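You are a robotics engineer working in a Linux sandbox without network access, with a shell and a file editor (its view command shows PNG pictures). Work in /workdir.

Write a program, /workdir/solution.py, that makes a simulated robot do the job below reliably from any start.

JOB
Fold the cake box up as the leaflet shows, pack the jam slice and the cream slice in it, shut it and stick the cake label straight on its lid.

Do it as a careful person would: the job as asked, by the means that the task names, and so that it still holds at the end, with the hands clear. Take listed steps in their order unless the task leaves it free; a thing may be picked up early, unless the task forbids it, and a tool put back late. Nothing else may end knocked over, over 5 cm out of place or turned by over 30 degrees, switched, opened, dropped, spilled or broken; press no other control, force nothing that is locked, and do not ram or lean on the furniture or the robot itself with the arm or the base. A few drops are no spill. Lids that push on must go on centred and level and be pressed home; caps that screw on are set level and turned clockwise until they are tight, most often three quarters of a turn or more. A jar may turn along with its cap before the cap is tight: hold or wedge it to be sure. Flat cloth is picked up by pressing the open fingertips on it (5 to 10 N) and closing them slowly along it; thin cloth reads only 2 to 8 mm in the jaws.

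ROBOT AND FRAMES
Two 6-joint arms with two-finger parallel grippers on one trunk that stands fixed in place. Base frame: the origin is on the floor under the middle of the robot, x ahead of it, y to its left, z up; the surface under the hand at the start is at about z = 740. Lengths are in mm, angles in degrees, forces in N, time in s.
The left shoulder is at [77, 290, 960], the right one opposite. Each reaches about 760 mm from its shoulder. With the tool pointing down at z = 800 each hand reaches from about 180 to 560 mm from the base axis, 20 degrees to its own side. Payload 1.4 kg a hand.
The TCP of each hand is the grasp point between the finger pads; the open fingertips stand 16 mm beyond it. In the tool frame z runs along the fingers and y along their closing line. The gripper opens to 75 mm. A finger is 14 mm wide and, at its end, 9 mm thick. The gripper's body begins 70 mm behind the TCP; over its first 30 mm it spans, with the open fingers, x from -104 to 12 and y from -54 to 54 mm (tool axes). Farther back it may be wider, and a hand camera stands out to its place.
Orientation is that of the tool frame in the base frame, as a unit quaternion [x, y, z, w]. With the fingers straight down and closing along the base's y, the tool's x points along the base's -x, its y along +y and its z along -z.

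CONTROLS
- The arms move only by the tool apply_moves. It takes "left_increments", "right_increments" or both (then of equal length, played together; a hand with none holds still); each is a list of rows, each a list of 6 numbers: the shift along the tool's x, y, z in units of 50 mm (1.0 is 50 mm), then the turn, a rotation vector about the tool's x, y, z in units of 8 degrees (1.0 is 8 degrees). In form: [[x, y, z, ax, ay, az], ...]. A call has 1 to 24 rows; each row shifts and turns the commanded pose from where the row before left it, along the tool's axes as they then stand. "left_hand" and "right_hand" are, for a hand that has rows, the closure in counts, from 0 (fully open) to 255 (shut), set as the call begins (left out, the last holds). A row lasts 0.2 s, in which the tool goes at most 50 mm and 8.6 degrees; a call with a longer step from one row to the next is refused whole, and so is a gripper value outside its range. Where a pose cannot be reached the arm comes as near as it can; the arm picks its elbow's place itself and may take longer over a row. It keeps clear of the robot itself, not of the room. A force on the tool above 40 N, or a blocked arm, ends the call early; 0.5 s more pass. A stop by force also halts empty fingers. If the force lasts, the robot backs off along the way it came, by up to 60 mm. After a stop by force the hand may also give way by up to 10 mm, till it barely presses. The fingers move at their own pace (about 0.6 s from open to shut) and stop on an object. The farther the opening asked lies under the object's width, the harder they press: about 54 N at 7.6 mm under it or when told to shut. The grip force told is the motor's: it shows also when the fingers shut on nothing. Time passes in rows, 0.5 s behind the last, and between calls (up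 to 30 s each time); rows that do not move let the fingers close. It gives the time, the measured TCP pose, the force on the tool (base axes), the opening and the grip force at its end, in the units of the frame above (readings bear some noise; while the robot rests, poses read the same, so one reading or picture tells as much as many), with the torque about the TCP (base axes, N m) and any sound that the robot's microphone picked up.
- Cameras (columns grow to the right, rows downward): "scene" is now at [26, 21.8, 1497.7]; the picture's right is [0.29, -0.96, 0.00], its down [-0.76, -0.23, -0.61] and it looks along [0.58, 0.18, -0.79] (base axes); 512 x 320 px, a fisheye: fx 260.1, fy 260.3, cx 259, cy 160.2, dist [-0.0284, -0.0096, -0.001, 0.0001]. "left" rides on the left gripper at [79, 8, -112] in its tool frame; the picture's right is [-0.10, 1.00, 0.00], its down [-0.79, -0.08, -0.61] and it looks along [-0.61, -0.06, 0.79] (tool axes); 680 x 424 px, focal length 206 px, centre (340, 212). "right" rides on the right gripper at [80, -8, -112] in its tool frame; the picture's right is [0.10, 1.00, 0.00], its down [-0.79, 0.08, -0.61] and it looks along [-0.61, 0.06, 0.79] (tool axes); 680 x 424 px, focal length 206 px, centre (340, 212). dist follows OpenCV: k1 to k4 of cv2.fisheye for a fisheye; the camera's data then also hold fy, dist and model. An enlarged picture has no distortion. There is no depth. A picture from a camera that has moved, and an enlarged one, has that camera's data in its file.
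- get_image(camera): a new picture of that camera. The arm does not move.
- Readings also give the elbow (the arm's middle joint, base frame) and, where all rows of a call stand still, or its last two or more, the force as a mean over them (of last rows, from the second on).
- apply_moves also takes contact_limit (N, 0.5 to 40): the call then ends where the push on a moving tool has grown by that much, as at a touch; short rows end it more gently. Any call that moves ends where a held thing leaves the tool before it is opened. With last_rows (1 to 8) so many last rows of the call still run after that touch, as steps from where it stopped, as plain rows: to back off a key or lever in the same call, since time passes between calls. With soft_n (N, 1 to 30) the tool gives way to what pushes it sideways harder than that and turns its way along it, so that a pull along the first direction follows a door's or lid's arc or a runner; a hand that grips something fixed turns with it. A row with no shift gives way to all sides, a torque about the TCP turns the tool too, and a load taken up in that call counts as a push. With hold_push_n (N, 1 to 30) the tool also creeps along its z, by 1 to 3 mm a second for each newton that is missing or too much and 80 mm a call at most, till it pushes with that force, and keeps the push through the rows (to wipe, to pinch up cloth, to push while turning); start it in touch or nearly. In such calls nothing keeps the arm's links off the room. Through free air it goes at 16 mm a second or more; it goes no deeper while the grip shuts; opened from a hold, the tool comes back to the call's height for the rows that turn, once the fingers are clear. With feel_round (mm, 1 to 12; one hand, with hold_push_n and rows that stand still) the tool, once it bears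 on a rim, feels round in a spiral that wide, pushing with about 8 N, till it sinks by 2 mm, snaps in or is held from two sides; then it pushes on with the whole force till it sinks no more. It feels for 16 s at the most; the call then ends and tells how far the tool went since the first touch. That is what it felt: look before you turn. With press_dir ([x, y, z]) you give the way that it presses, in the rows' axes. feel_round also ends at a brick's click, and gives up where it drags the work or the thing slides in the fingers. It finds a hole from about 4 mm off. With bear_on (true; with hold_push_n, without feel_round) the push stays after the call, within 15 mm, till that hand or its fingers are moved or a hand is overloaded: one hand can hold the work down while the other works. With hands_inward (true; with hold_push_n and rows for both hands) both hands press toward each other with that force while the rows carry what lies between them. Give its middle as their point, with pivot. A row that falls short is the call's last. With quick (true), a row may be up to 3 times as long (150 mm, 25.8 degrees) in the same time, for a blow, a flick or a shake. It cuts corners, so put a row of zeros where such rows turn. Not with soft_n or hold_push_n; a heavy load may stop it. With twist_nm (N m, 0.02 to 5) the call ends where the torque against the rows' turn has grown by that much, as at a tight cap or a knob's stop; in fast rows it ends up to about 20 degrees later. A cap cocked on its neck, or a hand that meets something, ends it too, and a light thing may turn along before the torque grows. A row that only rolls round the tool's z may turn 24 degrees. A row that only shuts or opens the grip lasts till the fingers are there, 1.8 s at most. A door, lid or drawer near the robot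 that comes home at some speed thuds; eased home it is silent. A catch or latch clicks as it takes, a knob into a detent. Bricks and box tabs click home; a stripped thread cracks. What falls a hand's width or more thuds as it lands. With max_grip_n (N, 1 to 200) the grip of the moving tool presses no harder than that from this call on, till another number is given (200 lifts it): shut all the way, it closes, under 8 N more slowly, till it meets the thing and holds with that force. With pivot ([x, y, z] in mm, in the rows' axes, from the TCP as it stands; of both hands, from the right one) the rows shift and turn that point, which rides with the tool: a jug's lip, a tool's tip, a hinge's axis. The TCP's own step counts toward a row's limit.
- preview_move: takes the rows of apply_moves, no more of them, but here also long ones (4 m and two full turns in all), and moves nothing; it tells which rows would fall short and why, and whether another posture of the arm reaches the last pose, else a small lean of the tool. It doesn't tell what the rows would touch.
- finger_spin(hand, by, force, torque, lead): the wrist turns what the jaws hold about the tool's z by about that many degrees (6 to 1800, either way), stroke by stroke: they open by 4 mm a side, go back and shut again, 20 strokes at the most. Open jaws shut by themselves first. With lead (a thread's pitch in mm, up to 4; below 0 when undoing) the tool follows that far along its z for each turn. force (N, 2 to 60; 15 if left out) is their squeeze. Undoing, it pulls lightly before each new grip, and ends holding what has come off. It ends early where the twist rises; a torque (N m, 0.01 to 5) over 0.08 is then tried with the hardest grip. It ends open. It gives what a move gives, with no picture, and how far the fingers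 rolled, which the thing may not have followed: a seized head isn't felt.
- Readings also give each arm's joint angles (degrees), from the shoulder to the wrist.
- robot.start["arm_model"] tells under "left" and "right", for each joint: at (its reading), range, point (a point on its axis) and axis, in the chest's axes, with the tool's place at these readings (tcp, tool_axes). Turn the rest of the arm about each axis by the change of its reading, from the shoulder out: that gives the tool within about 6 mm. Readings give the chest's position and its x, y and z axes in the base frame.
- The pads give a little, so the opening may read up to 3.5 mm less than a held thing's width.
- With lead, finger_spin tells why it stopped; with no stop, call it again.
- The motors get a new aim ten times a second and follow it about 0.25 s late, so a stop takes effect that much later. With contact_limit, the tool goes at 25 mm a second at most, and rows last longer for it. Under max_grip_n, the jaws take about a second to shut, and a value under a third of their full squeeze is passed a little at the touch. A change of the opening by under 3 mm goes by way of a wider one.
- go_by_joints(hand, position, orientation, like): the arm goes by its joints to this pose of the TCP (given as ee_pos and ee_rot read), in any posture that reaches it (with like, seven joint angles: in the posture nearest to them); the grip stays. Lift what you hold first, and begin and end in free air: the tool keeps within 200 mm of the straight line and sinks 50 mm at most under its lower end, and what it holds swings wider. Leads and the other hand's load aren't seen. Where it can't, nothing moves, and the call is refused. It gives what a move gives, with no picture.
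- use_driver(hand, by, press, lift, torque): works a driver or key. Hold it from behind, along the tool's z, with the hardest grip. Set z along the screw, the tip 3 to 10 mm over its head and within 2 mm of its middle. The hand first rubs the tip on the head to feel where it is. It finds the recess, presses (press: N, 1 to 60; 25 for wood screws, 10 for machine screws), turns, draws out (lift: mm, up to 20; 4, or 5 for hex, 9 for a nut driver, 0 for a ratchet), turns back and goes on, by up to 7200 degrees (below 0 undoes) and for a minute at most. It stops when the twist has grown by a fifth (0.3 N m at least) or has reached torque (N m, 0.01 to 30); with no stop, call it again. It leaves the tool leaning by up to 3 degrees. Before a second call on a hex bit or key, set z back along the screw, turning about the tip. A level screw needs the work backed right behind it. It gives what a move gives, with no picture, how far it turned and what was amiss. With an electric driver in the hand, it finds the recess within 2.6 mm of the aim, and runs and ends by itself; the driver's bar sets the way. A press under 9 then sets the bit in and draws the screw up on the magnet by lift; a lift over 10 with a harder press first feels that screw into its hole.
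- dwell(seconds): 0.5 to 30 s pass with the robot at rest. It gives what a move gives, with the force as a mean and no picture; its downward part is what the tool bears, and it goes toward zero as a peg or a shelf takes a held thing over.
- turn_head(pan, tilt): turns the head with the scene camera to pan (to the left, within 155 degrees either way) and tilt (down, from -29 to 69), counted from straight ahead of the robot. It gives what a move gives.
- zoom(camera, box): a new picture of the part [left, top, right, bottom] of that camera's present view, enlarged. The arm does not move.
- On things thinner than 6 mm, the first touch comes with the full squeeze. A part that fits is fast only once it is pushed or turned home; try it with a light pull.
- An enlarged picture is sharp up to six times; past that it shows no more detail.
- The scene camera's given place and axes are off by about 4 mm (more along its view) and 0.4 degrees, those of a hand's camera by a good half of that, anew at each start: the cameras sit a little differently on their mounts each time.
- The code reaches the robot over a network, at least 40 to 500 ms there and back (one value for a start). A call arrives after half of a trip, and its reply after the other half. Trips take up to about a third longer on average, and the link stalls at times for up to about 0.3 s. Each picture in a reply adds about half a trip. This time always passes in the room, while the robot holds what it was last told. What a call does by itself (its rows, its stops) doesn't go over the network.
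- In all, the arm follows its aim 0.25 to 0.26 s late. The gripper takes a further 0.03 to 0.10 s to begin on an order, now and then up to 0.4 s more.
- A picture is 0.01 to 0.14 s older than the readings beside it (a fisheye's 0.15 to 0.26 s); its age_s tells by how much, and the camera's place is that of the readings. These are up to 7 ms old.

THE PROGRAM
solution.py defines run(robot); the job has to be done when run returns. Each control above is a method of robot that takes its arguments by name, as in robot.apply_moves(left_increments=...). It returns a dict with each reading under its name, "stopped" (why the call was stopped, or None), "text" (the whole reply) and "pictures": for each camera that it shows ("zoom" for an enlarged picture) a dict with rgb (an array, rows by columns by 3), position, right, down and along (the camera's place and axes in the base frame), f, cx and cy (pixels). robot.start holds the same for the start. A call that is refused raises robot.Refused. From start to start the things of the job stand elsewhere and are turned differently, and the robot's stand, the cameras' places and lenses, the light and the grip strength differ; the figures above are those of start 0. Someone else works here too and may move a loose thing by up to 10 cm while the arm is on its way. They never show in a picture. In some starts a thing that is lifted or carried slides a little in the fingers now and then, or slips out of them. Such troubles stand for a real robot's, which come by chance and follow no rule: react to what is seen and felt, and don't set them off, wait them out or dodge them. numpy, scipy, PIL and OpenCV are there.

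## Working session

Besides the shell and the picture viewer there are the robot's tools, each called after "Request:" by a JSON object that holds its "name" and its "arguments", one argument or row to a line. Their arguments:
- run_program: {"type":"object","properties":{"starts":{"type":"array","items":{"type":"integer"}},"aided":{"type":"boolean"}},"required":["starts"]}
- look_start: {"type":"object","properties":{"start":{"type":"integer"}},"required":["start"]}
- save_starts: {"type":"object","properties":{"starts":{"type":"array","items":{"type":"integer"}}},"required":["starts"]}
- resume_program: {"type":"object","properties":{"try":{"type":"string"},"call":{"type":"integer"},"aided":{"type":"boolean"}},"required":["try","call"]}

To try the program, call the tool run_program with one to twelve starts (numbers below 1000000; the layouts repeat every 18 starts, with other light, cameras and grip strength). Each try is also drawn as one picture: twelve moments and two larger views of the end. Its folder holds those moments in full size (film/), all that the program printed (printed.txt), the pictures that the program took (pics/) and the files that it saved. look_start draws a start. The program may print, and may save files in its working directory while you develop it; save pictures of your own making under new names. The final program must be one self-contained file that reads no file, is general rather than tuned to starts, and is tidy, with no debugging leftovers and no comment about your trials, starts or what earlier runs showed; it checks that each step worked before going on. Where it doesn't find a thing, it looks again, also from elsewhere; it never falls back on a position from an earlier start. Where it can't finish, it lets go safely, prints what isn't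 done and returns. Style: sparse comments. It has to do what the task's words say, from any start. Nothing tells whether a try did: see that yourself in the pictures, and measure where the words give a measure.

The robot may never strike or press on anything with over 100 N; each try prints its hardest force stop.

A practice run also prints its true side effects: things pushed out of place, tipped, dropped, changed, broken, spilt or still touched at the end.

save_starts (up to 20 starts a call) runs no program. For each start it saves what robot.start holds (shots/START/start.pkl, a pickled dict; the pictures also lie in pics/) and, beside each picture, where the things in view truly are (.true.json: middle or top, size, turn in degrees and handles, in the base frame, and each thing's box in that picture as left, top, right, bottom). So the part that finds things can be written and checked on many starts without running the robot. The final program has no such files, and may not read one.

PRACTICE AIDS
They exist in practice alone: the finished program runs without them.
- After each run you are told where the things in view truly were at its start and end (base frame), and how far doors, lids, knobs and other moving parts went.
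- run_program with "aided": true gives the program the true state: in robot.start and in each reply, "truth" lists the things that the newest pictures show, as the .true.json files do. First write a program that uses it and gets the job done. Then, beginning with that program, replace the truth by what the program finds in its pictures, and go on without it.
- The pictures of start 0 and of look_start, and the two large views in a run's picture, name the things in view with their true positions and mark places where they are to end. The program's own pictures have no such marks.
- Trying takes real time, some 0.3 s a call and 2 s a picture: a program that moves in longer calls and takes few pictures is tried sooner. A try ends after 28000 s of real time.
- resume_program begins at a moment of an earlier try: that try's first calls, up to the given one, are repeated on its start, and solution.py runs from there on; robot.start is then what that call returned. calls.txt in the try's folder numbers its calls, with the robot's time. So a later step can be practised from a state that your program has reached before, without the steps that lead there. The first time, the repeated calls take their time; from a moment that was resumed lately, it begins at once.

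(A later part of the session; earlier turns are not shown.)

```bash
cd /workdir && cat dev/s2.py dev/s3.py dev/fr.py dev/m1.py
```

```text
def hold_front(b,h,w0=80,u=48,lean=35):
    O,B,W=where(b); U,Vv=B[:,0],B[:,1]; s=SIDE[h]; b.expect('fw')
    def f(w,out=0,N=0):
        R=rot(U,90-w)@rot(Vv,s*lean)@frame(-Z,s*U)
        return tip(W(s*u,-46-28*cosd(w),28*sind(w))-R[:,2]*out+Z*out*.3,R,F=-Z*N)
    go(b,h,f(w0,65),f(w0,32),gap=30); b.settle(h,n=1); peek(b,h); go(b,h,15,f(w0)); b.grip(h,0,1,max_grip_n=30)
    go(b,h,10,f(w0,0,4),f(93,0,5),f(91,0,3),turn=4); b.expect(fw=90); b.mem['front',h]=[f(90),f(88,35),f(88,70)]
def free_front(b,h):
    w=b.mem['front',h]; b.expect('fw'); go(b,h,w[0]); b.grip(h,24,1,max_grip_n=200); go(b,h,25,*w[1:])
def need(b,**lim):
    for n,(lo,hi) in lim.items():
        a=ang(b,n)[0]
        if not lo<=a<=hi and not hasattr(type(b.r),'physical'): where(b,*HANDS); raise RuntimeError(f'{n}={a}')
def resync(b,*hs):
    for h in hs:
        p,R=b.cmd[h]; b.call('go_by_joints',hand=h,position=[*map(float,p)],orientation=[*map(float,Rot.from_matrix(R).as_quat())],like=list(b.last[h+'_joint angles'])); b.cmd[h]=(p,R)
def shut(b,h='right',u=50,th0=32,t0=56,T=120,r=32):
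    O,B,W=where(b,*HANDS); U,Vv=B[:,0],B[:,1]; s=SIDE[h]; I=(0,0,16); nm=('fw','bw','l','tf','llw','rlw'); e=lambda a:Vv*cosd(a)+Z*sind(a); H=W(s*u,46,52.7)
    tool=lambda lean,side=15:rot(U,lean)@rot(Vv,s*side)@frame(-Z,s*U); y=np.sign(tool(0)[:,1]@Vv)
    def push(th,t,G,lean,roll=0,P=0,N=0,off=0,up=0):
        return tip(H+89.6*e(th)+(r+roll)*e(th+t)-(.75+off)*e(th+t+90)+Z*up,tool(lean),(0,-y*(G/2+(8 if roll<0 else 0)),16),-P*e(th)-Z*N)
    def press(th,G,lean,N,up=0): return tip(H+(89.6-r)*e(th)-.75*e(th+90)+Z*up,tool(lean),(0,y*G/2,16),-Z*N)
    b.expect('tf','l'); G=44
    def edge(th,t,lean,P=0,off=0,up=0): return tip(H+89.6*e(th)+46.4*e(th+t)+Vv*off+Z*up,tool(lean),(0,-y*(G/2+11),5),-P*e(th))
    hold_front(b,OTHER[h],90,42,42); b.expect('tf','l')
    go(b,h,edge(th0,t0,28,off=14,up=35),30,edge(th0,t0,28,off=14),gap=G); b.settle(h,n=1); peek(b,h)
    for way in((edge(th0+3,t0+3,28,2),edge(46,72,22,3)),(edge(56,90,12,5),push(65,108,G,5,1,7)),(push(78,T,G,-2,1,9),),(push(90,T,G,-6,0,9),)):
        go(b,h,8,*way,turn=5); st(b,'push',h,I,*nm)
    b.expect(l=0,tf=T); free_front(b,OTHER[h]); aside(b,OTHER[h]); b.expect('tf','l')
    G=2*r*cosd(T/2)+1.5; go(b,h,6,push(104,T,G,-8,0,7,1),push(112,T,G,-6,0,2,6),gap=G); st(b,'wedge',h,I,*nm); b.expect('tf','l','llw','rlw')
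    for th in(125,138,148,157):
        go(b,h,8,press(th,G,min(th-T,30),6),turn=6); b.expect('tf','l','llw','rlw',l=th-90,tf=T); st(b,th,h,I,*nm)
    for th,lean,G in((158,20,42),(159,8,52),(161,0,60)):
        go(b,h,6,press(th,G,lean,5),gap=G,turn=5); st(b,(th,lean),h,I,*nm)
    b.expect('tf','l',l=88,tf=90)
    for th,N in((172,6),(180,7),(181,12)):
        go(b,h,6,press(th,G,-5,N),hold=2); st(b,(th,N),h,I,*nm)
    go(b,h,6,press(180,G,-5,0),press(180,G,-5,0,12),30,press(180,G,-5,0,70)); st(b,'shut',h,I,*nm)
def stow(b,*hs): b.move(**{h:(V(270,320,1020) if h=='left' else V(230,-420,1020),rot(Y,-12)@DOWN) for h in hs},hold=1)
def heading(B): return float(np.degrees(np.arctan2(B[1,0],B[0,0])))
def survey(b):
    b.call('turn_head',pan=0,tilt=62); stow(b,*HANDS); c=scene(b)
    level=np.percentile(plan_view(c,(480,0),TABLE,250,10)[0][...,1],20)
    score,O,yaw=find_box(c,(400,-30),200,{},np.arange(-180,180,6.),level)
    b.mem.update(O=O,B=rot(Z,yaw),table=find_table(c,O,yaw)[0]); print('box',round(score,2),O,yaw,b.mem['table'])
    for name,near,z,reach in((SLICES[0],(440,230),767,260),(SLICES[1],(440,230),767,260),('cake label',(440,-390),815,190)):
        score,P,yaw=find(c,name,near,z,reach); b.mem[name]=(P,yaw); t=b.truth().get(name); print(name,round(score,2),P,round(yaw),t and(t['centre'],t['yaw']))
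def locate(b,name):
    P,yaw=b.mem[name]; c=scene(b,P,50); score,P,yaw=find(c,name,P,P[2],90)
    t=b.truth().get(name)
    if t: Pt=world(b,V(*t['centre'][:2],P[2])); yt=t['yaw']+heading(b.mem['d'][1]); print(' ',name,round(score,2),P-Pt,round((yaw-yt+90)%180-90,1)); P,yaw=Pt,yt
    b.mem[name]=(P,yaw); return P,yaw
def close_look(b,h,name):
    P,yaw=b.mem[name]; score,Q,turn=find(true_cam(b,h,b.pic(h)),name,P,P[2],25,yaw); print('  close',name,round(score,2),Q-P,round((turn-yaw+90)%180-90,1))
def block(u0,u1,v0,v1): return V((u0,v0,0),(u1,v0,0),(u1,v1,0),(u0,v1,0))
def feeder_points(b):
    P,yaw=b.mem['cake label']
    return P+V(*[(u,v,0) for u in np.linspace(-60,60,5) for v in np.linspace(-35,108,5)])@rot(Z,yaw).T
def first_hand(b):
    """the hand with more room at its side flap"""
    O,B=b.mem['O'],b.mem['B']; near=(feeder_points(b)-O)@B
    if B[0,1]<0 or((near[:,0]<335)&(abs(near[:,1]-15)<130)).any(): return 'left'
    room={h:slack(h,*tip(O+B@V(s*175,-18,30),B@rot(Y,s*52)@frame(-Z,-Y))[:2]) for h,s in SIDE.items()}
    return 'right' if room['left']<min(3,room['right']) else 'left'
def stages(b):
    """where the blank lies for the flaps, for the walls and for the rest"""
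    T=b.mem['table']; feeder=feeder_points(b)
    def place(x,y,yaw,near,far,right):
        x=min(x,T['foot']-(238 if yaw else 160)); close=feeder[(feeder[:,0]>x-near)&(feeder[:,0]<x+far),1]
        return V(x,max([y,*close+right]),TABLE),yaw
    return place(max(345,T['edge']+42),-10,-90,110,140,325),place(max(355,T['edge']+70),-70,0,130,90,260),place(max(360,T['edge']+70),-10,-90,130,240,235)
def track(b,O,yaw,O2,yaw2,A):
    """places and turns on the way, kept between the robot and the leaflet"""
    P=np.vstack(list(corners(A).values())); way=[]
    for t in np.linspace(0,1,9):
        Q=O+(O2-O)*t; B=rot(Z,yaw+(yaw2-yaw)*t); x=P@B[0]
        if 0<t<1: Q[0]=max(min(Q[0],b.mem['table']['foot']-x.max()),180-x.min())
        way.append((Q,B))
    return way
def carry(b,h,s,O2,yaw2):
    O,B,W=where(b,*HANDS); way=track(b,O,heading(B),O2,yaw2,b.mem['A']); k=1 if s==SIDE[h] else -1; b.expect('riw','liw')
    def f(O,B,up=0):
        toward=np.sign((V(60,-SIDE[h]*300,0)-O-B[:,0]*s*141)@B[:,0])
        for lean in range(0,22,3):
            Q=B@rot(Y,toward*lean); w=tip(O+B@V(s*141,0,2)+Q@Z*(26+up),Q@frame(-Z,-k*Y))
            if slack(h,*w[:2])>8: break
        return w
    go(b,h,f(O,B,50),f(O,B,32),gap=45); b.settle(h,n=1); peek(b,h); go(b,h,15,f(O,B)); b.grip(h,0,1,max_grip_n=20); b.mem.update(O=O2,B=way[-1][1]); b.expect(*PANELS)
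    go(b,h,35,*[f(*w) for w in way[1:]],turn=7,hold=1); b.grip(h,45,1,max_grip_n=200); b.expect(); go(b,h,f(*way[-1],55)); st(b,'carried',h,(0,0,16))
def slice_grip(yaw,lean): return rot(Z,yaw)@rot(Y,-lean)@DOWN
def in_reach(h,P,R): return all(slack(h,*tip(P+Z*z,R)[:2])>6 for z in(0,55)) and not on_deck(*tip(P,R)[:2])
def grasp_of(P,yaw,leans,skews):
    for lean in leans:
        for skew in skews:
            for turn in sorted((yaw+skew+k+180)%360-180 for k in(0,180)):
                if abs(turn+25)<120 and in_reach('left',V(*P[:2],TABLE+7),slice_grip(turn,lean)): return turn,lean
def take_slice(b,name,turn,lean):
    h='left'; R=slice_grip(turn,lean); P=V(*b.mem[name][0][:2],TABLE+7); b.expect('base','low','lwt','liw')
    go(b,h,tip(P+Z*90,R),tip(P+Z*45,R),gap=68); b.settle(h,n=1); close_look(b,h,name)
    go(b,h,15,tip(P,R)); b.grip(h,0,1,max_grip_n=8); go(b,h,35,tip(P+Z*55,R)); print('  took',name,turn,lean,b.last[h+'_finger_gap'])
def clear_slices(b,poses):
    """moves the slices out of the way of the blank in all the given poses"""
    T=b.mem['table']; mm=5; busy=np.ones((200,200),np.uint8)
    def mark(img,P): cv2.fillConvexPoly(img,np.round((P[:,:2]-(0,-300))/mm).astype(np.int32),0)
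    for O,B,shape in poses:
        for P in shape: mark(busy,O+P@B.T)
    x,y=np.meshgrid(np.arange(200)*mm,np.arange(200)*mm-300); room=cv2.distanceTransform(busy,cv2.DIST_L2,5)*mm
    for name in sorted(SLICES,key=lambda n:b.mem[n][0][0]):
        stow(b,'left'); P,yaw=locate(b,name)
        if room[int(P[1]+300)//mm,int(P[0])//mm]>55 and grasp_of(P,yaw,(20,),(0,)): continue
        other=b.mem[SLICES[name==SLICES[0]]][0]
        score=np.minimum(room,75)-.05*np.hypot(x-400,y-330)-1e3*((x<max(T['edge']+55,310))|(x>540)|(y>min(T['wall']-100,470))|(y<100)|(np.hypot(x-other[0],y-other[1])<105))
        k=np.unravel_index(score.argmax(),x.shape); Q=V(x[k],y[k],TABLE+7)
        turn,lean=grasp_of(P,yaw,(0,15,25,35,45),(0,)) or grasp_of(P,yaw,(15,25,35,45),(15,-15,30,-30,40,-40))
        turn2=next(t for t in(0,-25,25,-50,-75,-100) if in_reach('left',Q,slice_grip(t,lean))); R=slice_grip(turn2,lean)
        if hasattr(type(b.r),'physical'): say(name,P,round(yaw),'grip',round(turn),lean,'to',Q,turn2,'room',round(room[k]))
        take_slice(b,name,turn,lean); go(b,'left',35,tip(Q+Z*55,R),tip(Q+Z*8,R),tip(Q,R),hold=1); b.grip('left',68,1,max_grip_n=200); go(b,'left',tip(Q+Z*90,R)); b.mem[name]=(V(*Q[:2],767),turn2+(yaw-turn+90)%180-90)
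def pack(b,name,u,lean=20):
    h='left'; stow(b,h); O,B,W=where(b,'right'); P,yaw=locate(b,name); take_slice(b,name,*grasp_of(P,yaw,(lean,),(0,10,-10))); b.expect()
    R=slice_grip(heading(B)+90,lean); Q=W(u,2,8.5); p,R0=b.aim[h][:2]
    go(b,h,35,(p+Z*30,R0),tip(Q+Z*85,R),tip(Q+Z*58,R)); b.settle(h); peek(b,h); go(b,h,15,tip(Q+Z*6,R)); b.settle(h,n=1); go(b,h,8,tip(Q,R),hold=1); print('  down',b.last[h+'_finger_gap'])
    b.grip(h,50,1,max_grip_n=200); go(b,h,25,tip(Q+Z*90,R)); peek(b,h); t=b.truth().get(name); print('  packed',t and(b.local(world(b,V(*t['centre']))),t['yaw']-heading(B),t.get('tilt')))
def label(b):
    h='right'; stow(b,h); O,B,W=where(b,'left'); P,yaw=locate(b,'cake label'); F=rot(Z,yaw)[:,1]; R=frame(-Z,-F); G=P-F*24
    go(b,h,tip(G+Z*60,R),tip(G+Z*25,R),gap=62); b.settle(h); close_look(b,h,'cake label')
    go(b,h,tip(G+Z*12,R),10,tip(G-Z*6,R)); b.settle(h); b.grip(h,49,1,max_grip_n=200); go(b,h,2,tip(G-Z*10,R),gap=43,hold=2); b.grip(h,38,2)
    go(b,h,8,tip(G+Z*8,R),25,tip(G+Z*40,R)); peek(b,h); R=frame(-Z,-B[:,1]); Q=W(22,-24,54.5); b.expect('l')
    go(b,h,35,tip(Q+Z*60,R),tip(Q+Z*25,R)); b.settle(h); peek(b,h); go(b,h,8,tip(Q,R),tip(Q,R,F=-Z*2))
    b.grip(h,48,2); b.grip(h,58,2); go(b,h,10,tip(Q+Z*30,R)); peek(b,h)
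    for v in(0,-24,24):
        Q=W(22,v,54.5); go(b,h,tip(Q+Z*12,R),gap=12,hold=2); go(b,h,8,tip(Q,R),tip(Q,R,F=-Z*5),hold=2); go(b,h,15,tip(Q+Z*12,R))
    go(b,h,tip(Q+Z*70,R)); where(b,*HANDS); t=b.truth().get('cake label'); print('  label',t and(b.local(world(b,V(*t['centre']))),t['yaw']-heading(B),t.get('tilt')))
def prepare(b):
    S1,S2,S3=stages(b); O,B=b.mem['O'],b.mem['B']; yaw=heading(B); backward=B[0,1]<0; flat=list(corners({}).values()); k=-1 if backward else 1
    first=first_hand(b); second='left' if backward else OTHER[first]
    legs=[('left',1,(V(max(S2[0][0],380),S2[0][1],TABLE),0)),('right',1,S1)] if backward else[(first,SIDE[first],S1)]
    poses=[(S2[0],np.eye(3),[block(-60,60,187,285)])]; at=(O,yaw)
    for h,pose in((first,(O,B*(k,k,1))),(second,(S1[0],rot(Z,-90)))):
        if h=='left': poses.append((*pose,[block(-290,0,-50,100)]))
    for to in[l[2] for l in legs]+[S2,S3]: poses+=[(*w,flat) for w in track(b,*at,*to,{})]; at=to
    if hasattr(type(b.r),'physical'): say(S1[0][:2],S2[0][:2],S3[0][:2],first)
    clear_slices(b,poses); sideflap(b,first)
    for h,s,to in legs: carry(b,h,s,*to)
    sideflap(b,second); wing(b,'right'); wing(b,'left'); need(b,llw=(72,110),rlw=(72,110)); carry(b,'right',1,*S2)
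    return S3
def main(b):
    survey(b); t=b.truth()['cake box']; calibrate(b); b.mem['d']=(b.mem['O'],b.mem['B']@rot(Z,-t['yaw']),V(*t['centre'][:2],740)); print('CAL',b.n,b.mem['O']-b.mem['d'][2],heading(b.mem['d'][1])); locate(b,'cake label')
    rest(b,prepare(b))
def rest(b,S3):
    front(b); back(b); need(b,bw=(76,100)); front2(b); need(b,fw=(78,100)); carry(b,'right',1,*S3)
    where(b,*HANDS); clamp(b,'left'); ear(b,'right',-1); ear(b,'right',1); unclamp(b,'left'); need(b,rfe=(60,100),rbe=(60,100))
    where(b,*HANDS); clamp(b,'right'); ear(b,'left',-1); ear(b,'left',1); need(b,lfe=(60,100),lbe=(60,100))
    holder(b,'left'); side(b,'right',True); unpin(b,'left'); where(b,*HANDS); need(b,row=(83,97),riw=(78,105))
    holder(b,'right'); side(b,'left'); unpin(b,'right'); where(b,*HANDS); need(b,low=(83,97),liw=(78,105)); print('TRAY',b.n)
    pack(b,SLICES[0],33); pack(b,SLICES[1],-31); shut(b); where(b,*HANDS); b.angles(); need(b,l=(75,100)); label(b); b.angles()
```

```bash
cd /workdir && cat dev/vis.py dev/cal4.py dev/off.py dev/fake2.py
```

```text
TABLE=740.
SLICES=('jam slice','cream slice')
def campose(c): return V(*c['position']),np.column_stack([c['right'],c['down'],c['along']])
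def withpose(c,p,R): return dict(c,position=p,right=R[:,0],down=R[:,1],along=R[:,2])
def sample(img,uv):
    uv=(uv-.5).astype(np.float32)
    return cv2.remap(img,uv[...,0],uv[...,1],cv2.INTER_LINEAR,borderMode=cv2.BORDER_REPLICATE)
def tones(rgb):
    """brightness, redness and blueness, on a log scale"""
    L=np.log(rgb.astype(np.float32)+8)
    return np.stack([L[...,1],L[...,0]-L[...,1],L[...,2]-L[...,1]],-1)
def plan_view(c,centre,z,half,mm):
    """the picture laid on the level z: columns along x, rows along y"""
    g=np.arange(-half,half+mm/2,mm); P=np.stack(np.broadcast_arrays(centre[0]+g,centre[1]+g[:,None],z),-1); uv=proj(c,P); H,W=c['rgb'].shape[:2]
    seen=(uv>0).all(-1)&(uv<(W,H)).all(-1)&((P-c['position'])@c['along']>10)
    blur=mm*c['f']/norm(V(*centre[:2],z)-c['position'])/2.5
    return tones(sample(cv2.GaussianBlur(c['rgb'],(0,0),max(blur,.3)),uv))*seen[...,None],P
def match(img,pattern,yaws,mm,floor):
    """best score, offset from the image's middle, and turn of the pattern"""
    n=len(img); mid=(n-1)/2; grain=(np.indices((n,n)).sum(0)%2*2-1).astype(np.float32)*floor; found=[]
    pattern=np.dstack([pattern,np.zeros(pattern.shape[:2])]).astype(np.float32)
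    for yaw in yaws:
        turned=cv2.warpAffine(img,cv2.getRotationMatrix2D((mid,mid),float(yaw),1),(n,n),borderMode=cv2.BORDER_REPLICATE)
        S=cv2.matchTemplate(np.dstack([turned,grain]),pattern,cv2.TM_CCOEFF_NORMED); j,i=np.unravel_index(S[1:-1,1:-1].argmax(),V(*S.shape).astype(int)-2); S=S[j:j+3,i:i+3]
        at=V(i+1+peak(S[1]),j+1+peak(S[:,1]))+(V(*pattern.shape[1::-1])-1)/2-mid
        found.append((float(S[1,1]),rot(Z,yaw)@V(*at*mm,0),float(yaw)))
    k=int(np.argmax([f[0] for f in found])); score,at,yaw=found[k]
    if 0<k<len(found)-1: yaw+=peak([f[0] for f in found[k-1:k+2]])*(yaws[1]-yaws[0])
    return score,at,yaw
def peak(s): return float(np.clip((s[0]-s[2])/min(2*(s[0]-2*s[1]+s[2]),-1e-9),-.5,.5))
def pattern(name,mm):
    """top view of a slice or of the label, as brightness and redness"""
    k=4; w,h=(56,78) if name=='cake label' else(68,40); nx,ny=int(w/mm),int(h/mm)
    a,c=np.meshgrid((np.arange(nx*k)+.5-nx*k/2)*mm/k,(np.arange(ny*k)+.5-ny*k/2)*mm/k); img=np.zeros((*a.shape,3),np.uint8); img[:]=(228,220,205)
    if name=='jam slice': img[np.hypot(abs(abs(a)-10.5)-10.5,c)>7]=(165,22,35)
    elif name=='cream slice':
        for half,tall,colour in((14,33,(200,65,60)),(6.5,23,(222,165,150))): img[(np.hypot((abs(a)-16)/half,np.maximum(c+16,0)/tall)<1)&(c>-16)]=colour
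    else:
        img[(abs(a)<17)&(c<7)&(c>-25)]=(195,180,170); img[np.hypot(a/7,(c-20)/8)<1]=(185,45,40); img[(abs(a)>24)|(abs(c)>35)]=(70,70,70)
    return tones(cv2.GaussianBlur(cv2.resize(img,(nx,ny),interpolation=cv2.INTER_AREA),(0,0),.7))[...,:2]
def find(c,name,near,z,reach,yaw=None):
    """score, place and turn of a slice or the label within reach of near"""
    steps=[(2.5,reach,np.arange(-180,0 if name=='jam slice' else 180,10.) if yaw is None else yaw+np.arange(-30,31,10.))]
    for mm,half,yaws in steps+[(1.,8,None)]:
        view=plan_view(c,near,z,half+50,mm)[0]
        score,at,yaw=match(view[...,:2].copy(),pattern(name,mm),yaw+np.arange(-8,9,2.) if yaws is None else yaws,mm,.2); near=V(*near[:2],z)+at
    return score,near,yaw
def silhouette(A,eye,mm,half=256):
    """the box with the hinge angles A as it covers the table, seen from eye (box frame)"""
    n=int(half/mm)*2+1; img=np.zeros((n,n),np.uint8)
    for P in corners(A).values():
        P=eye+(P-eye)*(eye[2]/(eye[2]-P[:,2:])); cv2.fillPoly(img,[np.round((P[:,:2]/mm+n//2)*16).astype(np.int32)],255,cv2.LINE_AA,4)
    return img.astype(np.float32)/255
def corners(A): return {n:V(*PANELS[n][3])@R[:,:2].T+t for n,(R,t) in fold(A).items()}
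def find_box(c,near,reach,A,yaws,level):
    """rough place and turn of the box from its pink outline"""
    mm=5; view,_=plan_view(c,near,TABLE,reach+260,mm); red=view[...,1]-level
    pink=np.clip(np.minimum(red-.12,.9-red)/.15,0,1)
    shape=silhouette(A,(c['position']-V(*near[:2],TABLE))@rot(Z,np.mean(yaws)),mm)
    score,at,yaw=match(pink,shape,yaws,mm,.05)
    return score,V(*near[:2],TABLE)+at,yaw
def step_at(profile,width):
    k=np.r_[np.ones(width),-np.ones(width)]
    return int(np.convolve(profile,k,'valid').argmax())+width
def find_table(c,O,yaw):
    """front edge, far limit and left end of the free table top, and its redness"""
    mm=4; view,P=plan_view(c,(500,200),TABLE,520,mm); x,y=P[0,:,0],P[:,0,1]
    flat=silhouette({},V(0,0,1e3),mm); L=((P-O)@rot(Z,yaw))[...,:2]/mm+len(flat)/2
    near=lambda r:sample(cv2.dilate(np.pad(flat,30),np.ones((r,r))),L+30)>.3
    card=near(7); ref=np.median(view[near(21)&~card&(P[...,0]>O[0]-60)],0); d=view-ref
    bare=np.exp(-((d[...,1]/.07)**2+(d[...,2]/.07)**2+(np.minimum(d[...,0]+.5,0)/.3)**2))
    known=~card&(d[...,1]<.25)&(abs(y)<300)[:,None]; rows=(bare*known).sum(0)/(known.sum(0)+1)
    edge=x[x<400][step_at(rows[x<400],8)]
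    far=(x>edge+300)&(x<edge+590); sheet=(cv2.blur(bare,(3,3))<.5)&(d[...,0]>.15)&(d[...,1]<.25)&~card
    wide=cv2.morphologyEx(sheet.astype(np.uint8),cv2.MORPH_OPEN,np.ones((23,3),np.uint8))[abs(y)<300][:,far].any(0)
    foot=x[far][wide.argmax()]-8 if wide.any() else edge+590
    cols=bare[:,(x>edge+350)&(x<edge+560)].mean(1); wall=y[y>330][step_at(-cols[y>330],8)]
    return dict(edge=float(edge),foot=float(foot),wall=float(wall),level=float(ref[1])),bare
from scipy.optimize import least_squares
def rim_points(step=5):
    """points on the flat blank's outline, with their outward normals"""
    P,N=[],[]
    for poly in(V(*p[3]) for p in PANELS.values()):
        after=np.roll(poly,-1,0); turn=np.sign((poly[:,0]*after[:,1]-poly[:,1]*after[:,0]).sum())
        for a,d in zip(poly,after-poly):
            n=int(norm(d)/step)
            for t in(np.arange(n)+.5)/max(n,1): P.append((*(a+d*t),1.5)); N.append(V(d[1],-d[0],0)*turn/norm(d))
    P,N=V(*P),V(*N); flat=silhouette({},V(0,0,1e6),1); free=sample(flat,(P+N*6)[None,:,:2]+len(flat)/2)[0]<.1
    return P[free],N[free]
RIM_P,RIM_N=rim_points()
def pink_edges(c,uv,n,reach,pink,mask=None):
    """where the card ends along the normals n through the pixels uv"""
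    H,W=c['rgb'].shape[:2]; s=np.arange(-reach-4,reach+4.01,.5)
    rgb=sample(c['rgb'],uv[:,None]+n[:,None]*s[None,:,None]).astype(np.float32); red=tones(rgb)[...,1]-pink
    D=rgb[...,0]-np.exp(pink-.35)*rgb[...,1]; g=(D[:,:-4]-D[:,4:])[:,6:-6]/(rgb.sum(-1)+30)[:,:-16]
    g*=(red[:,:-16]>-.14)&(red[:,:-16]<.3)&(red[:,16:]<-.18)
    k=np.clip(g.argmax(1),1,g.shape[1]-2); i=np.arange(len(k)); a,m,d=g[i,k-1],g[i,k],g[i,k+1]
    E=uv+n*(s[8:-8][k]+np.clip(.25*(a-d)/np.minimum(a-2*m+d,-1e-6),-.5,.5))[:,None]
    ok=(m>.02)&(E>5).all(1)&(E<(W-5,H-5)).all(1)
    if mask is not None: ok&=sample(mask,E[None])[0]<.5
    return E,ok
def pink_level(c,P):
    uv=proj(c,P); H,W=c['rgb'].shape[:2]; uv=uv[(uv>0).all(1)&(uv<(W,H)).all(1)&((P-c['position'])@c['along']>20)]
    return float(np.percentile(tones(sample(c['rgb'],uv[None]))[0,:,1],65)) if len(uv) else .35
def fit_camera(c,O,B,mask=None,reaches=(30,16,8,4,3),prior=V(.1,.1,.1,.1,.1,.1)):
    """the camera's true place and axes from the outline of the flat blank, and how many edge points agree"""
    p,R=campose(c); P=O+RIM_P@B.T; N=RIM_N@B.T; pink=pink_level(c,O+(RIM_P*.7)@B.T); x=np.zeros(6)
    def moved(x):
        Q=expm(x[3:]*.3); return withpose(c,p+x[:3],Q@R)
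    for reach in reaches:
        cam=moved(x); uv=proj(cam,P); t=proj(cam,P+np.cross(Z,N))-uv; n=np.c_[t[:,1],-t[:,0]]/np.hypot(*t.T)[:,None]
        n*=np.sign(((proj(cam,P+N)-uv)*n).sum(1))[:,None]
        E,ok=pink_edges(c,uv,n,reach,pink,mask); ok&=(P-p)@c['along']>20
        f=lambda x:((proj(moved(x),P[ok])-E[ok])*n[ok]).sum(1)
        for it in range(6):
            r=f(x); J=np.array([(f(x+e*.01)-r)/.01 for e in np.eye(6)]).T; w=1/(1+(r/(reach/6 if it>1 else reach/2))**2)
            x=x-np.linalg.solve(J.T@(J*w[:,None])+np.diag(prior**2),J.T@(w*r)+prior**2*x)
    return *campose(moved(x)),int((abs(r)<1).sum())
def own_mask(c):
    dark=(c['rgb'].astype(int).sum(-1)<170).astype(np.uint8); dark[:170]=0; dark[:,:165]=0; dark[:,515:]=0
    return cv2.dilate(dark,np.ones((7,7),np.uint8)).astype(np.float32)
def true_cam(b,h,c):
    tp,tR=b.read(h); a,A=b.pose(h); p0,R0=campose(c); m=b.mem.get('mount',{}).get(h,np.zeros(6)); R=A@tR.T@R0
    return withpose(c,a+A@tR.T@(p0-tp)+R@m[:3],R@expm(m[3:]))
def bundle(shots,O):
    """the blank's shift and turn, then each arm's errors and its camera's mount"""
    spread=np.r_[6,6,.5,np.tile((.45,.15,.25,2.2,1.4,2.4,.6,.9,1.2,1.65,1.65,2.3,.1,.1,.3),2)]
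    def misfit(x):
        out=[x/spread]; D=rot(Z,x[2])
        for h,q,at,axes,p,R in shots:
            e=x[3:18] if h=='left' else x[18:]; a,A=true_pose(h,q,e[:9]); cam=A@axes
            out+=[(O+V(*x[:2],0)+D@(p-O)-a-A@at-cam@e[9:12])/.5,logm(D@R@(cam@expm(e[12:])).T)/.1]
        return np.concatenate(out)
    r=least_squares(misfit,np.zeros(33),loss='soft_l1',f_scale=3,x_scale=spread,ftol=1e-4); return r.x,r.fun
def calibrate(b):
    O,B=b.mem['O'],b.mem['B']; c=scene(b,O+B@V(0,50,0),78); p,R,good=fit_camera(c,O,B,prior=V(.1,.1,.3,1,1,.1)); p0,R0=campose(c)
    Q=R0@R.T; O=b.mem['O']=V(*(p0+Q@(O-p))[:2],TABLE); B=b.mem['B']=rot(Z,heading(Q@B)); shots=[]; C=O+B@V(0,30,0); C=V(np.clip(C[0],330,min(450,b.mem['table']['foot']-190)),np.clip(C[1],-60,60))
    for h,s in(('right',-1),('left',1)):
        for dx,dy,z,yaw,side,back in((-70,70,870,0,0,0),(-30,110,850,70,0,0),(-40,40,840,-35,30,0),(0,60,840,20,10,20),(-50,100,830,100,25,5)):
            R=rot(X,-s*side)@rot(Y,-back)@rot(Z,-s*yaw)@DOWN; p=V(max(C[0]+dx,290),C[1]+s*dy,z)
            for _ in range(12):
                if ik(h,p,R)[1]<.1 and ik(h,p,R)[0][3]<78: break
                p+=unit(V(77,s*290,z)-p)*15
            b.move(**{h:(p,R)},hold=1); c=b.pic(h)
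            cp,cR,good=fit_camera(true_cam(b,h,c),O,B,own_mask(c))
            tp,tR=b.read(h); p0,R0=campose(c); print(h,good,end=' ')
            if good>60: shots.append((h,b.angles_now(h),tR.T@(p0-tp),tR.T@R0,cp,cR))
        stow(b,h)
    x,r=bundle(shots,O); print('rms',np.sqrt((r**2).mean()).round(2),x[:3],x[3:18],x[18:])
    b.off={'left':x[3:12],'right':x[18:27]}; b.mem.update(mount={'left':x[12:18],'right':x[27:]},O=O+V(x[0],x[1],0),B=rot(Z,x[2])@B); pickle.dump(shots,open('shots.pkl','wb'))
    p,R,good=fit_camera(c,b.mem['O'],b.mem['B'],prior=V(.2,.2,.2,.7,.7,.7)); b.mem['eye']=(p-c['position'],R@campose(c)[1].T); print('scene',good,p-c['position'],logm(b.mem['eye'][1]))
def scene(b,P=None,half=62):
    """a scene picture, enlarged round the point P, with the camera's corrected place"""
    c=b.pic('scene') if P is None else b.zoom('scene',b.mem['head'],P,half)
    if P is None: b.mem['head']=dict(c,rgb=np.zeros(c['rgb'].shape[:2],bool))
    d,Q=b.mem.get('eye',(0,np.eye(3))); p,R=campose(c)
    return withpose(c,p+d,Q@R)
import json,glob,sys,pickle
def load(f):
    c=json.load(open(f+'.json')); c={k:(np.array(v) if isinstance(v,list) else v) for k,v in c.items()}; c['rgb']=cv2.imread(f+'.png')[...,::-1].copy(); return c
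def shot_truth(s):
    T={}
    for f in glob.glob(f'/workdir/shots/{s}/pics/*.true.json'):
        for t in json.load(open(f))['things']: T[t['name']]=t
    return T
def pictures(run):
    hist=pickle.load(open(run+'/hist.pkl','rb')); files=sorted(f[:-4] for f in glob.glob(run+'/pics/*.png') if '/000_' not in f); out={}; last=None; k=0
    for n,name,kw,cmd,r,pics in hist:
        if 'left_ee_pos' in r: last=r
        if pics: out[n]=dict(n=n,cam=kw.get('camera'),zoom=name=='zoom',file=files[k],last=last,truth=r.get('truth',[]),cmd=cmd); k+=1
    return out
"""dry run of solution.py: python3 dev/fake.py RUN CALL"""
import sys,glob,os,builtins
src=open('/workdir/solution.py').read(); geo=open('/workdir/dev/geo2.py').read()
import pickle
import json
shot=int(sys.argv[1]); call=0; truth={}
for f in glob.glob(f'/workdir/shots/{shot}/pics/*.true.json'):
    for t in json.load(open(f))['things']: truth[t['name']]=t
last=pickle.load(open(f'/workdir/shots/{shot}/start.pkl','rb'))
EDGE=[268,316,220,262,312,196,316,224,260,268,268,216,220,304,312,316,320,224][shot]
os.makedirs('/tmp/fake',exist_ok=True); os.chdir('/tmp/fake')
say=print; exec(src); exec(geo)
print=lambda *a,**k:None
ALL={}
class Fake:
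    class Refused(Exception): pass
    def __init__(s):
        s.cmd={h:(V(*last[h+'_ee_pos']),Rot.from_quat(last[h+'_ee_rot']).as_matrix()) for h in HANDS}; s.q={h:joints(last,h) for h in HANDS}; s.gap={h:last[h+'_finger_gap'] for h in HANDS}; s.n=call; s.start=s.rep()
    def rep(s):
        r=dict(text='',stopped=None,truth=list(truth.values()),clock=0,pictures={})
        for h in HANDS:
            p,R=s.cmd[h]; r.update({h+'_ee_pos':p,h+'_ee_rot':Rot.from_matrix(R).as_quat(),h+'_joint angles':np.insert(s.q[h],2,0),h+'_finger_gap':s.gap[h],h+'_gripper_force':0,h+'_force':[0,0,0],h+'_moment':[0,0,0]})
        return r
    def apply_moves(s,**kw):
        s.n+=1; W={}
        for h in HANDS:
            if h+'_hand' in kw: s.gap[h]=75*(1-kw[h+'_hand']/255)
        N=max(len(kw.get(h+'_increments',[])) for h in HANDS)
        for i in range(N):
            for h in HANDS:
                if h+'_increments' in kw:
                    r=V(*kw[h+'_increments'][i]); p,R=s.cmd[h]; s.cmd[h]=(p+R@r[:3]*50,R@expm(r[3:]*8))
                    if norm(r[:3])>1.001 or norm(r[3:])>1.075: W['step']=(0,i)
                    s.q[h],e=ik(h,*s.cmd[h],s.q[h]); m=np.minimum(s.q[h]-QLO,QHI-s.q[h])
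                    if e>.5 or m.min()<2: W[h+' reach']=min(W.get(h+' reach',(9,)),(round(float(m.min()-e),1),i,list(np.round(s.q[h]).astype(int).tolist())))
            S={h:spheres(h,s.q[h],s.gap[h]) for h in HANDS}; d=clear(*S.values())
            if d[0]<6: W['arms']=min(W.get('arms',(99,)),(round(d[0]),i,*d[1:]))
            for h in HANDS:
                d=deck(S[h])
                if d[0]<12: W[h+' deck']=min(W.get(h+' deck',(99,)),(round(d[0]),i,d[1]))
        s.warn(W); return s.rep()
    def physical(s,aim,T,kw):
        W={}; cur={h:aim[h][:2] for h in HANDS}; q=dict(s.q); gap={h:75*(1-kw[h+'_hand']/255) if h+'_hand' in kw else s.gap[h] for h in HANDS}
        for k in range(max(len(t) for t in T.values())):
            nx={h:T[h][min(k,len(T[h])-1)][:2] if h in T else cur[h] for h in HANDS}
            n=int(max(norm(nx[h][0]-cur[h][0])/25+norm(logm(nx[h][1]@cur[h][1].T))/12 for h in HANDS))+1
            for f in np.arange(1,n+1)/n:
                S={}
                for h in HANDS:
                    q[h],e=ik(h,cur[h][0]*(1-f)+nx[h][0]*f,expm(logm(nx[h][1]@cur[h][1].T)*f)@cur[h][1],q[h]); S[h]=a=spheres(h,q[h],gap[h])
                    if e>.5: W['P '+h+' reach']=(round(e),k)
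                    m=len(WR)+len(BODY); z=a[:m,2]-a[:m,3]-742
                    if z.min()<4: W['P '+h+' table']=min(W.get('P '+h+' table',(99,)),(round(z.min()),k,part(z.argmin())))
                    d=deck(a)
                    if d[0]<4: W['P '+h+' deck']=min(W.get('P '+h+' deck',(99,)),(round(d[0]),k,d[1]))
                    l=truth['cake label']; Bf=rot(Z,l['yaw']); c=np.abs((a[:,:3]-V(*l['centre'][:2],777)-Bf@V(0,49,0))@Bf)-(60,59,38); d=np.linalg.norm(np.maximum(c,0),axis=1)-a[:,3]
                    if d.min()<6: W['P '+h+' feeder']=min(W.get('P '+h+' feeder',(99,)),(round(d.min()),k,part(d.argmin())))
                if 'A' in BOT[0].mem:
                    for h in T:
                        for nm_,v_ in card_hits(*fk(h,q[h])[:2],gap[h],BOT[0].mem['O'],BOT[0].mem['B'],BOT[0].mem['A']).items():
                            if nm_ not in BOT[0].mem.get('touch',()): W[h[0]+'>'+nm_]=min(W.get(h[0]+'>'+nm_,(99,)),(*v_,k))
                d=clear(*S.values())
                if d[0]<6: W['P arms']=min(W.get('P arms',(99,)),(round(d[0]),k,*d[1:]))
            cur=nx
        s.warn(W)
    def warn(s,W):
        if W:
            f=sys._getframe(); ls=[]
            while f:
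                if f.f_code.co_filename=='<string>': ls.append(f'{f.f_code.co_name}:{f.f_lineno-NL}')
                f=f.f_back
            ls=[l for l in ls[::-1] if l.split(':')[0] not in('main','path','move','call','apply_moves','warn','physical','run','go','grip','still','pin','unpin','within_reach','<listcomp>','<dictcomp>','rest','prepare','where','g')]
            ls=ls or['main:0']; D=ALL.setdefault((ls[0].split(':')[0],sum(1 for _ in 'x')*COUNT[ls[0].split(':')[0]]),{}); ln=ls[0].split(':')[1]
            for k,v in W.items():
                if k.startswith('P ') and 'reach' in k: v=(-v[0],)+v[1:]
                if k not in D or v[0]<D[k][0]: D[k]=(*v,'L'+ln)
    def get_image(s,camera): s.n+=1; r=s.rep(); r['pictures']={camera:dict(rgb=np.zeros((424,680,3),np.uint8),position=X,right=X,down=Y,along=Z,f=200,cx=340,cy=212)}; return r
    def zoom(s,**k): return s.get_image('zoom')
    def __getattr__(s,n):
        def f(**k): s.n+=1; return s.rep()
        return f
NL=0
ang=lambda b,*n:[b.mem.get('A',{}).get(x,0) for x in n]
def where(b,*away):
    if away: aside(b,*away)
    return b.mem['O'],b.mem['B'],lambda u,v,z,O=b.mem['O'],B=b.mem['B']:O+B@V(u,v,z)
peek=close_look=st=lambda *a,**k:None
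locate=lambda b,n:b.mem[n]
def main(b):
    t=truth['cake box']; stow(b,*HANDS); b.mem.update(O=V(*t['centre'][:2],740),B=rot(Z,t['yaw']),A={},table=dict(edge=EDGE,foot=EDGE+(368 if shot==7 else 395),wall={0:552,4:592,7:476,14:532,16:624}.get(shot,500))); b.mem['d']=(0,np.eye(3),0)
    for n in(*SLICES,'cake label'): b.mem[n]=(V(*truth[n]['centre'][:2],767 if n in SLICES else 815),truth[n]['yaw'])
    S3=prepare(b)
    if len(sys.argv)>2: rest(b,S3)
import collections; COUNT=collections.Counter()
def counted(n,f):
    def g(*a,**k): COUNT[n]+=1; return f(*a,**k)
    return g
for n in('sideflap','wing','carry','ear','clamp','side','holder','pack'): globals()[n]=counted(n,globals()[n])
BOT=[]; _i=Bot.__init__
def _j(s,r): _i(s,r); BOT.append(s)
Bot.__init__=_j
Bot.settle=lambda *a,**k:None
Bot.save=Bot.dump=lambda s:None
run_=globals()['run']; run_(Fake()); [say(*k,'|',*[a+' '+','.join(map(str,b)).replace(' ','')+';' for a,b in v.items()]) for k,v in ALL.items()]; say('dry run done')
```

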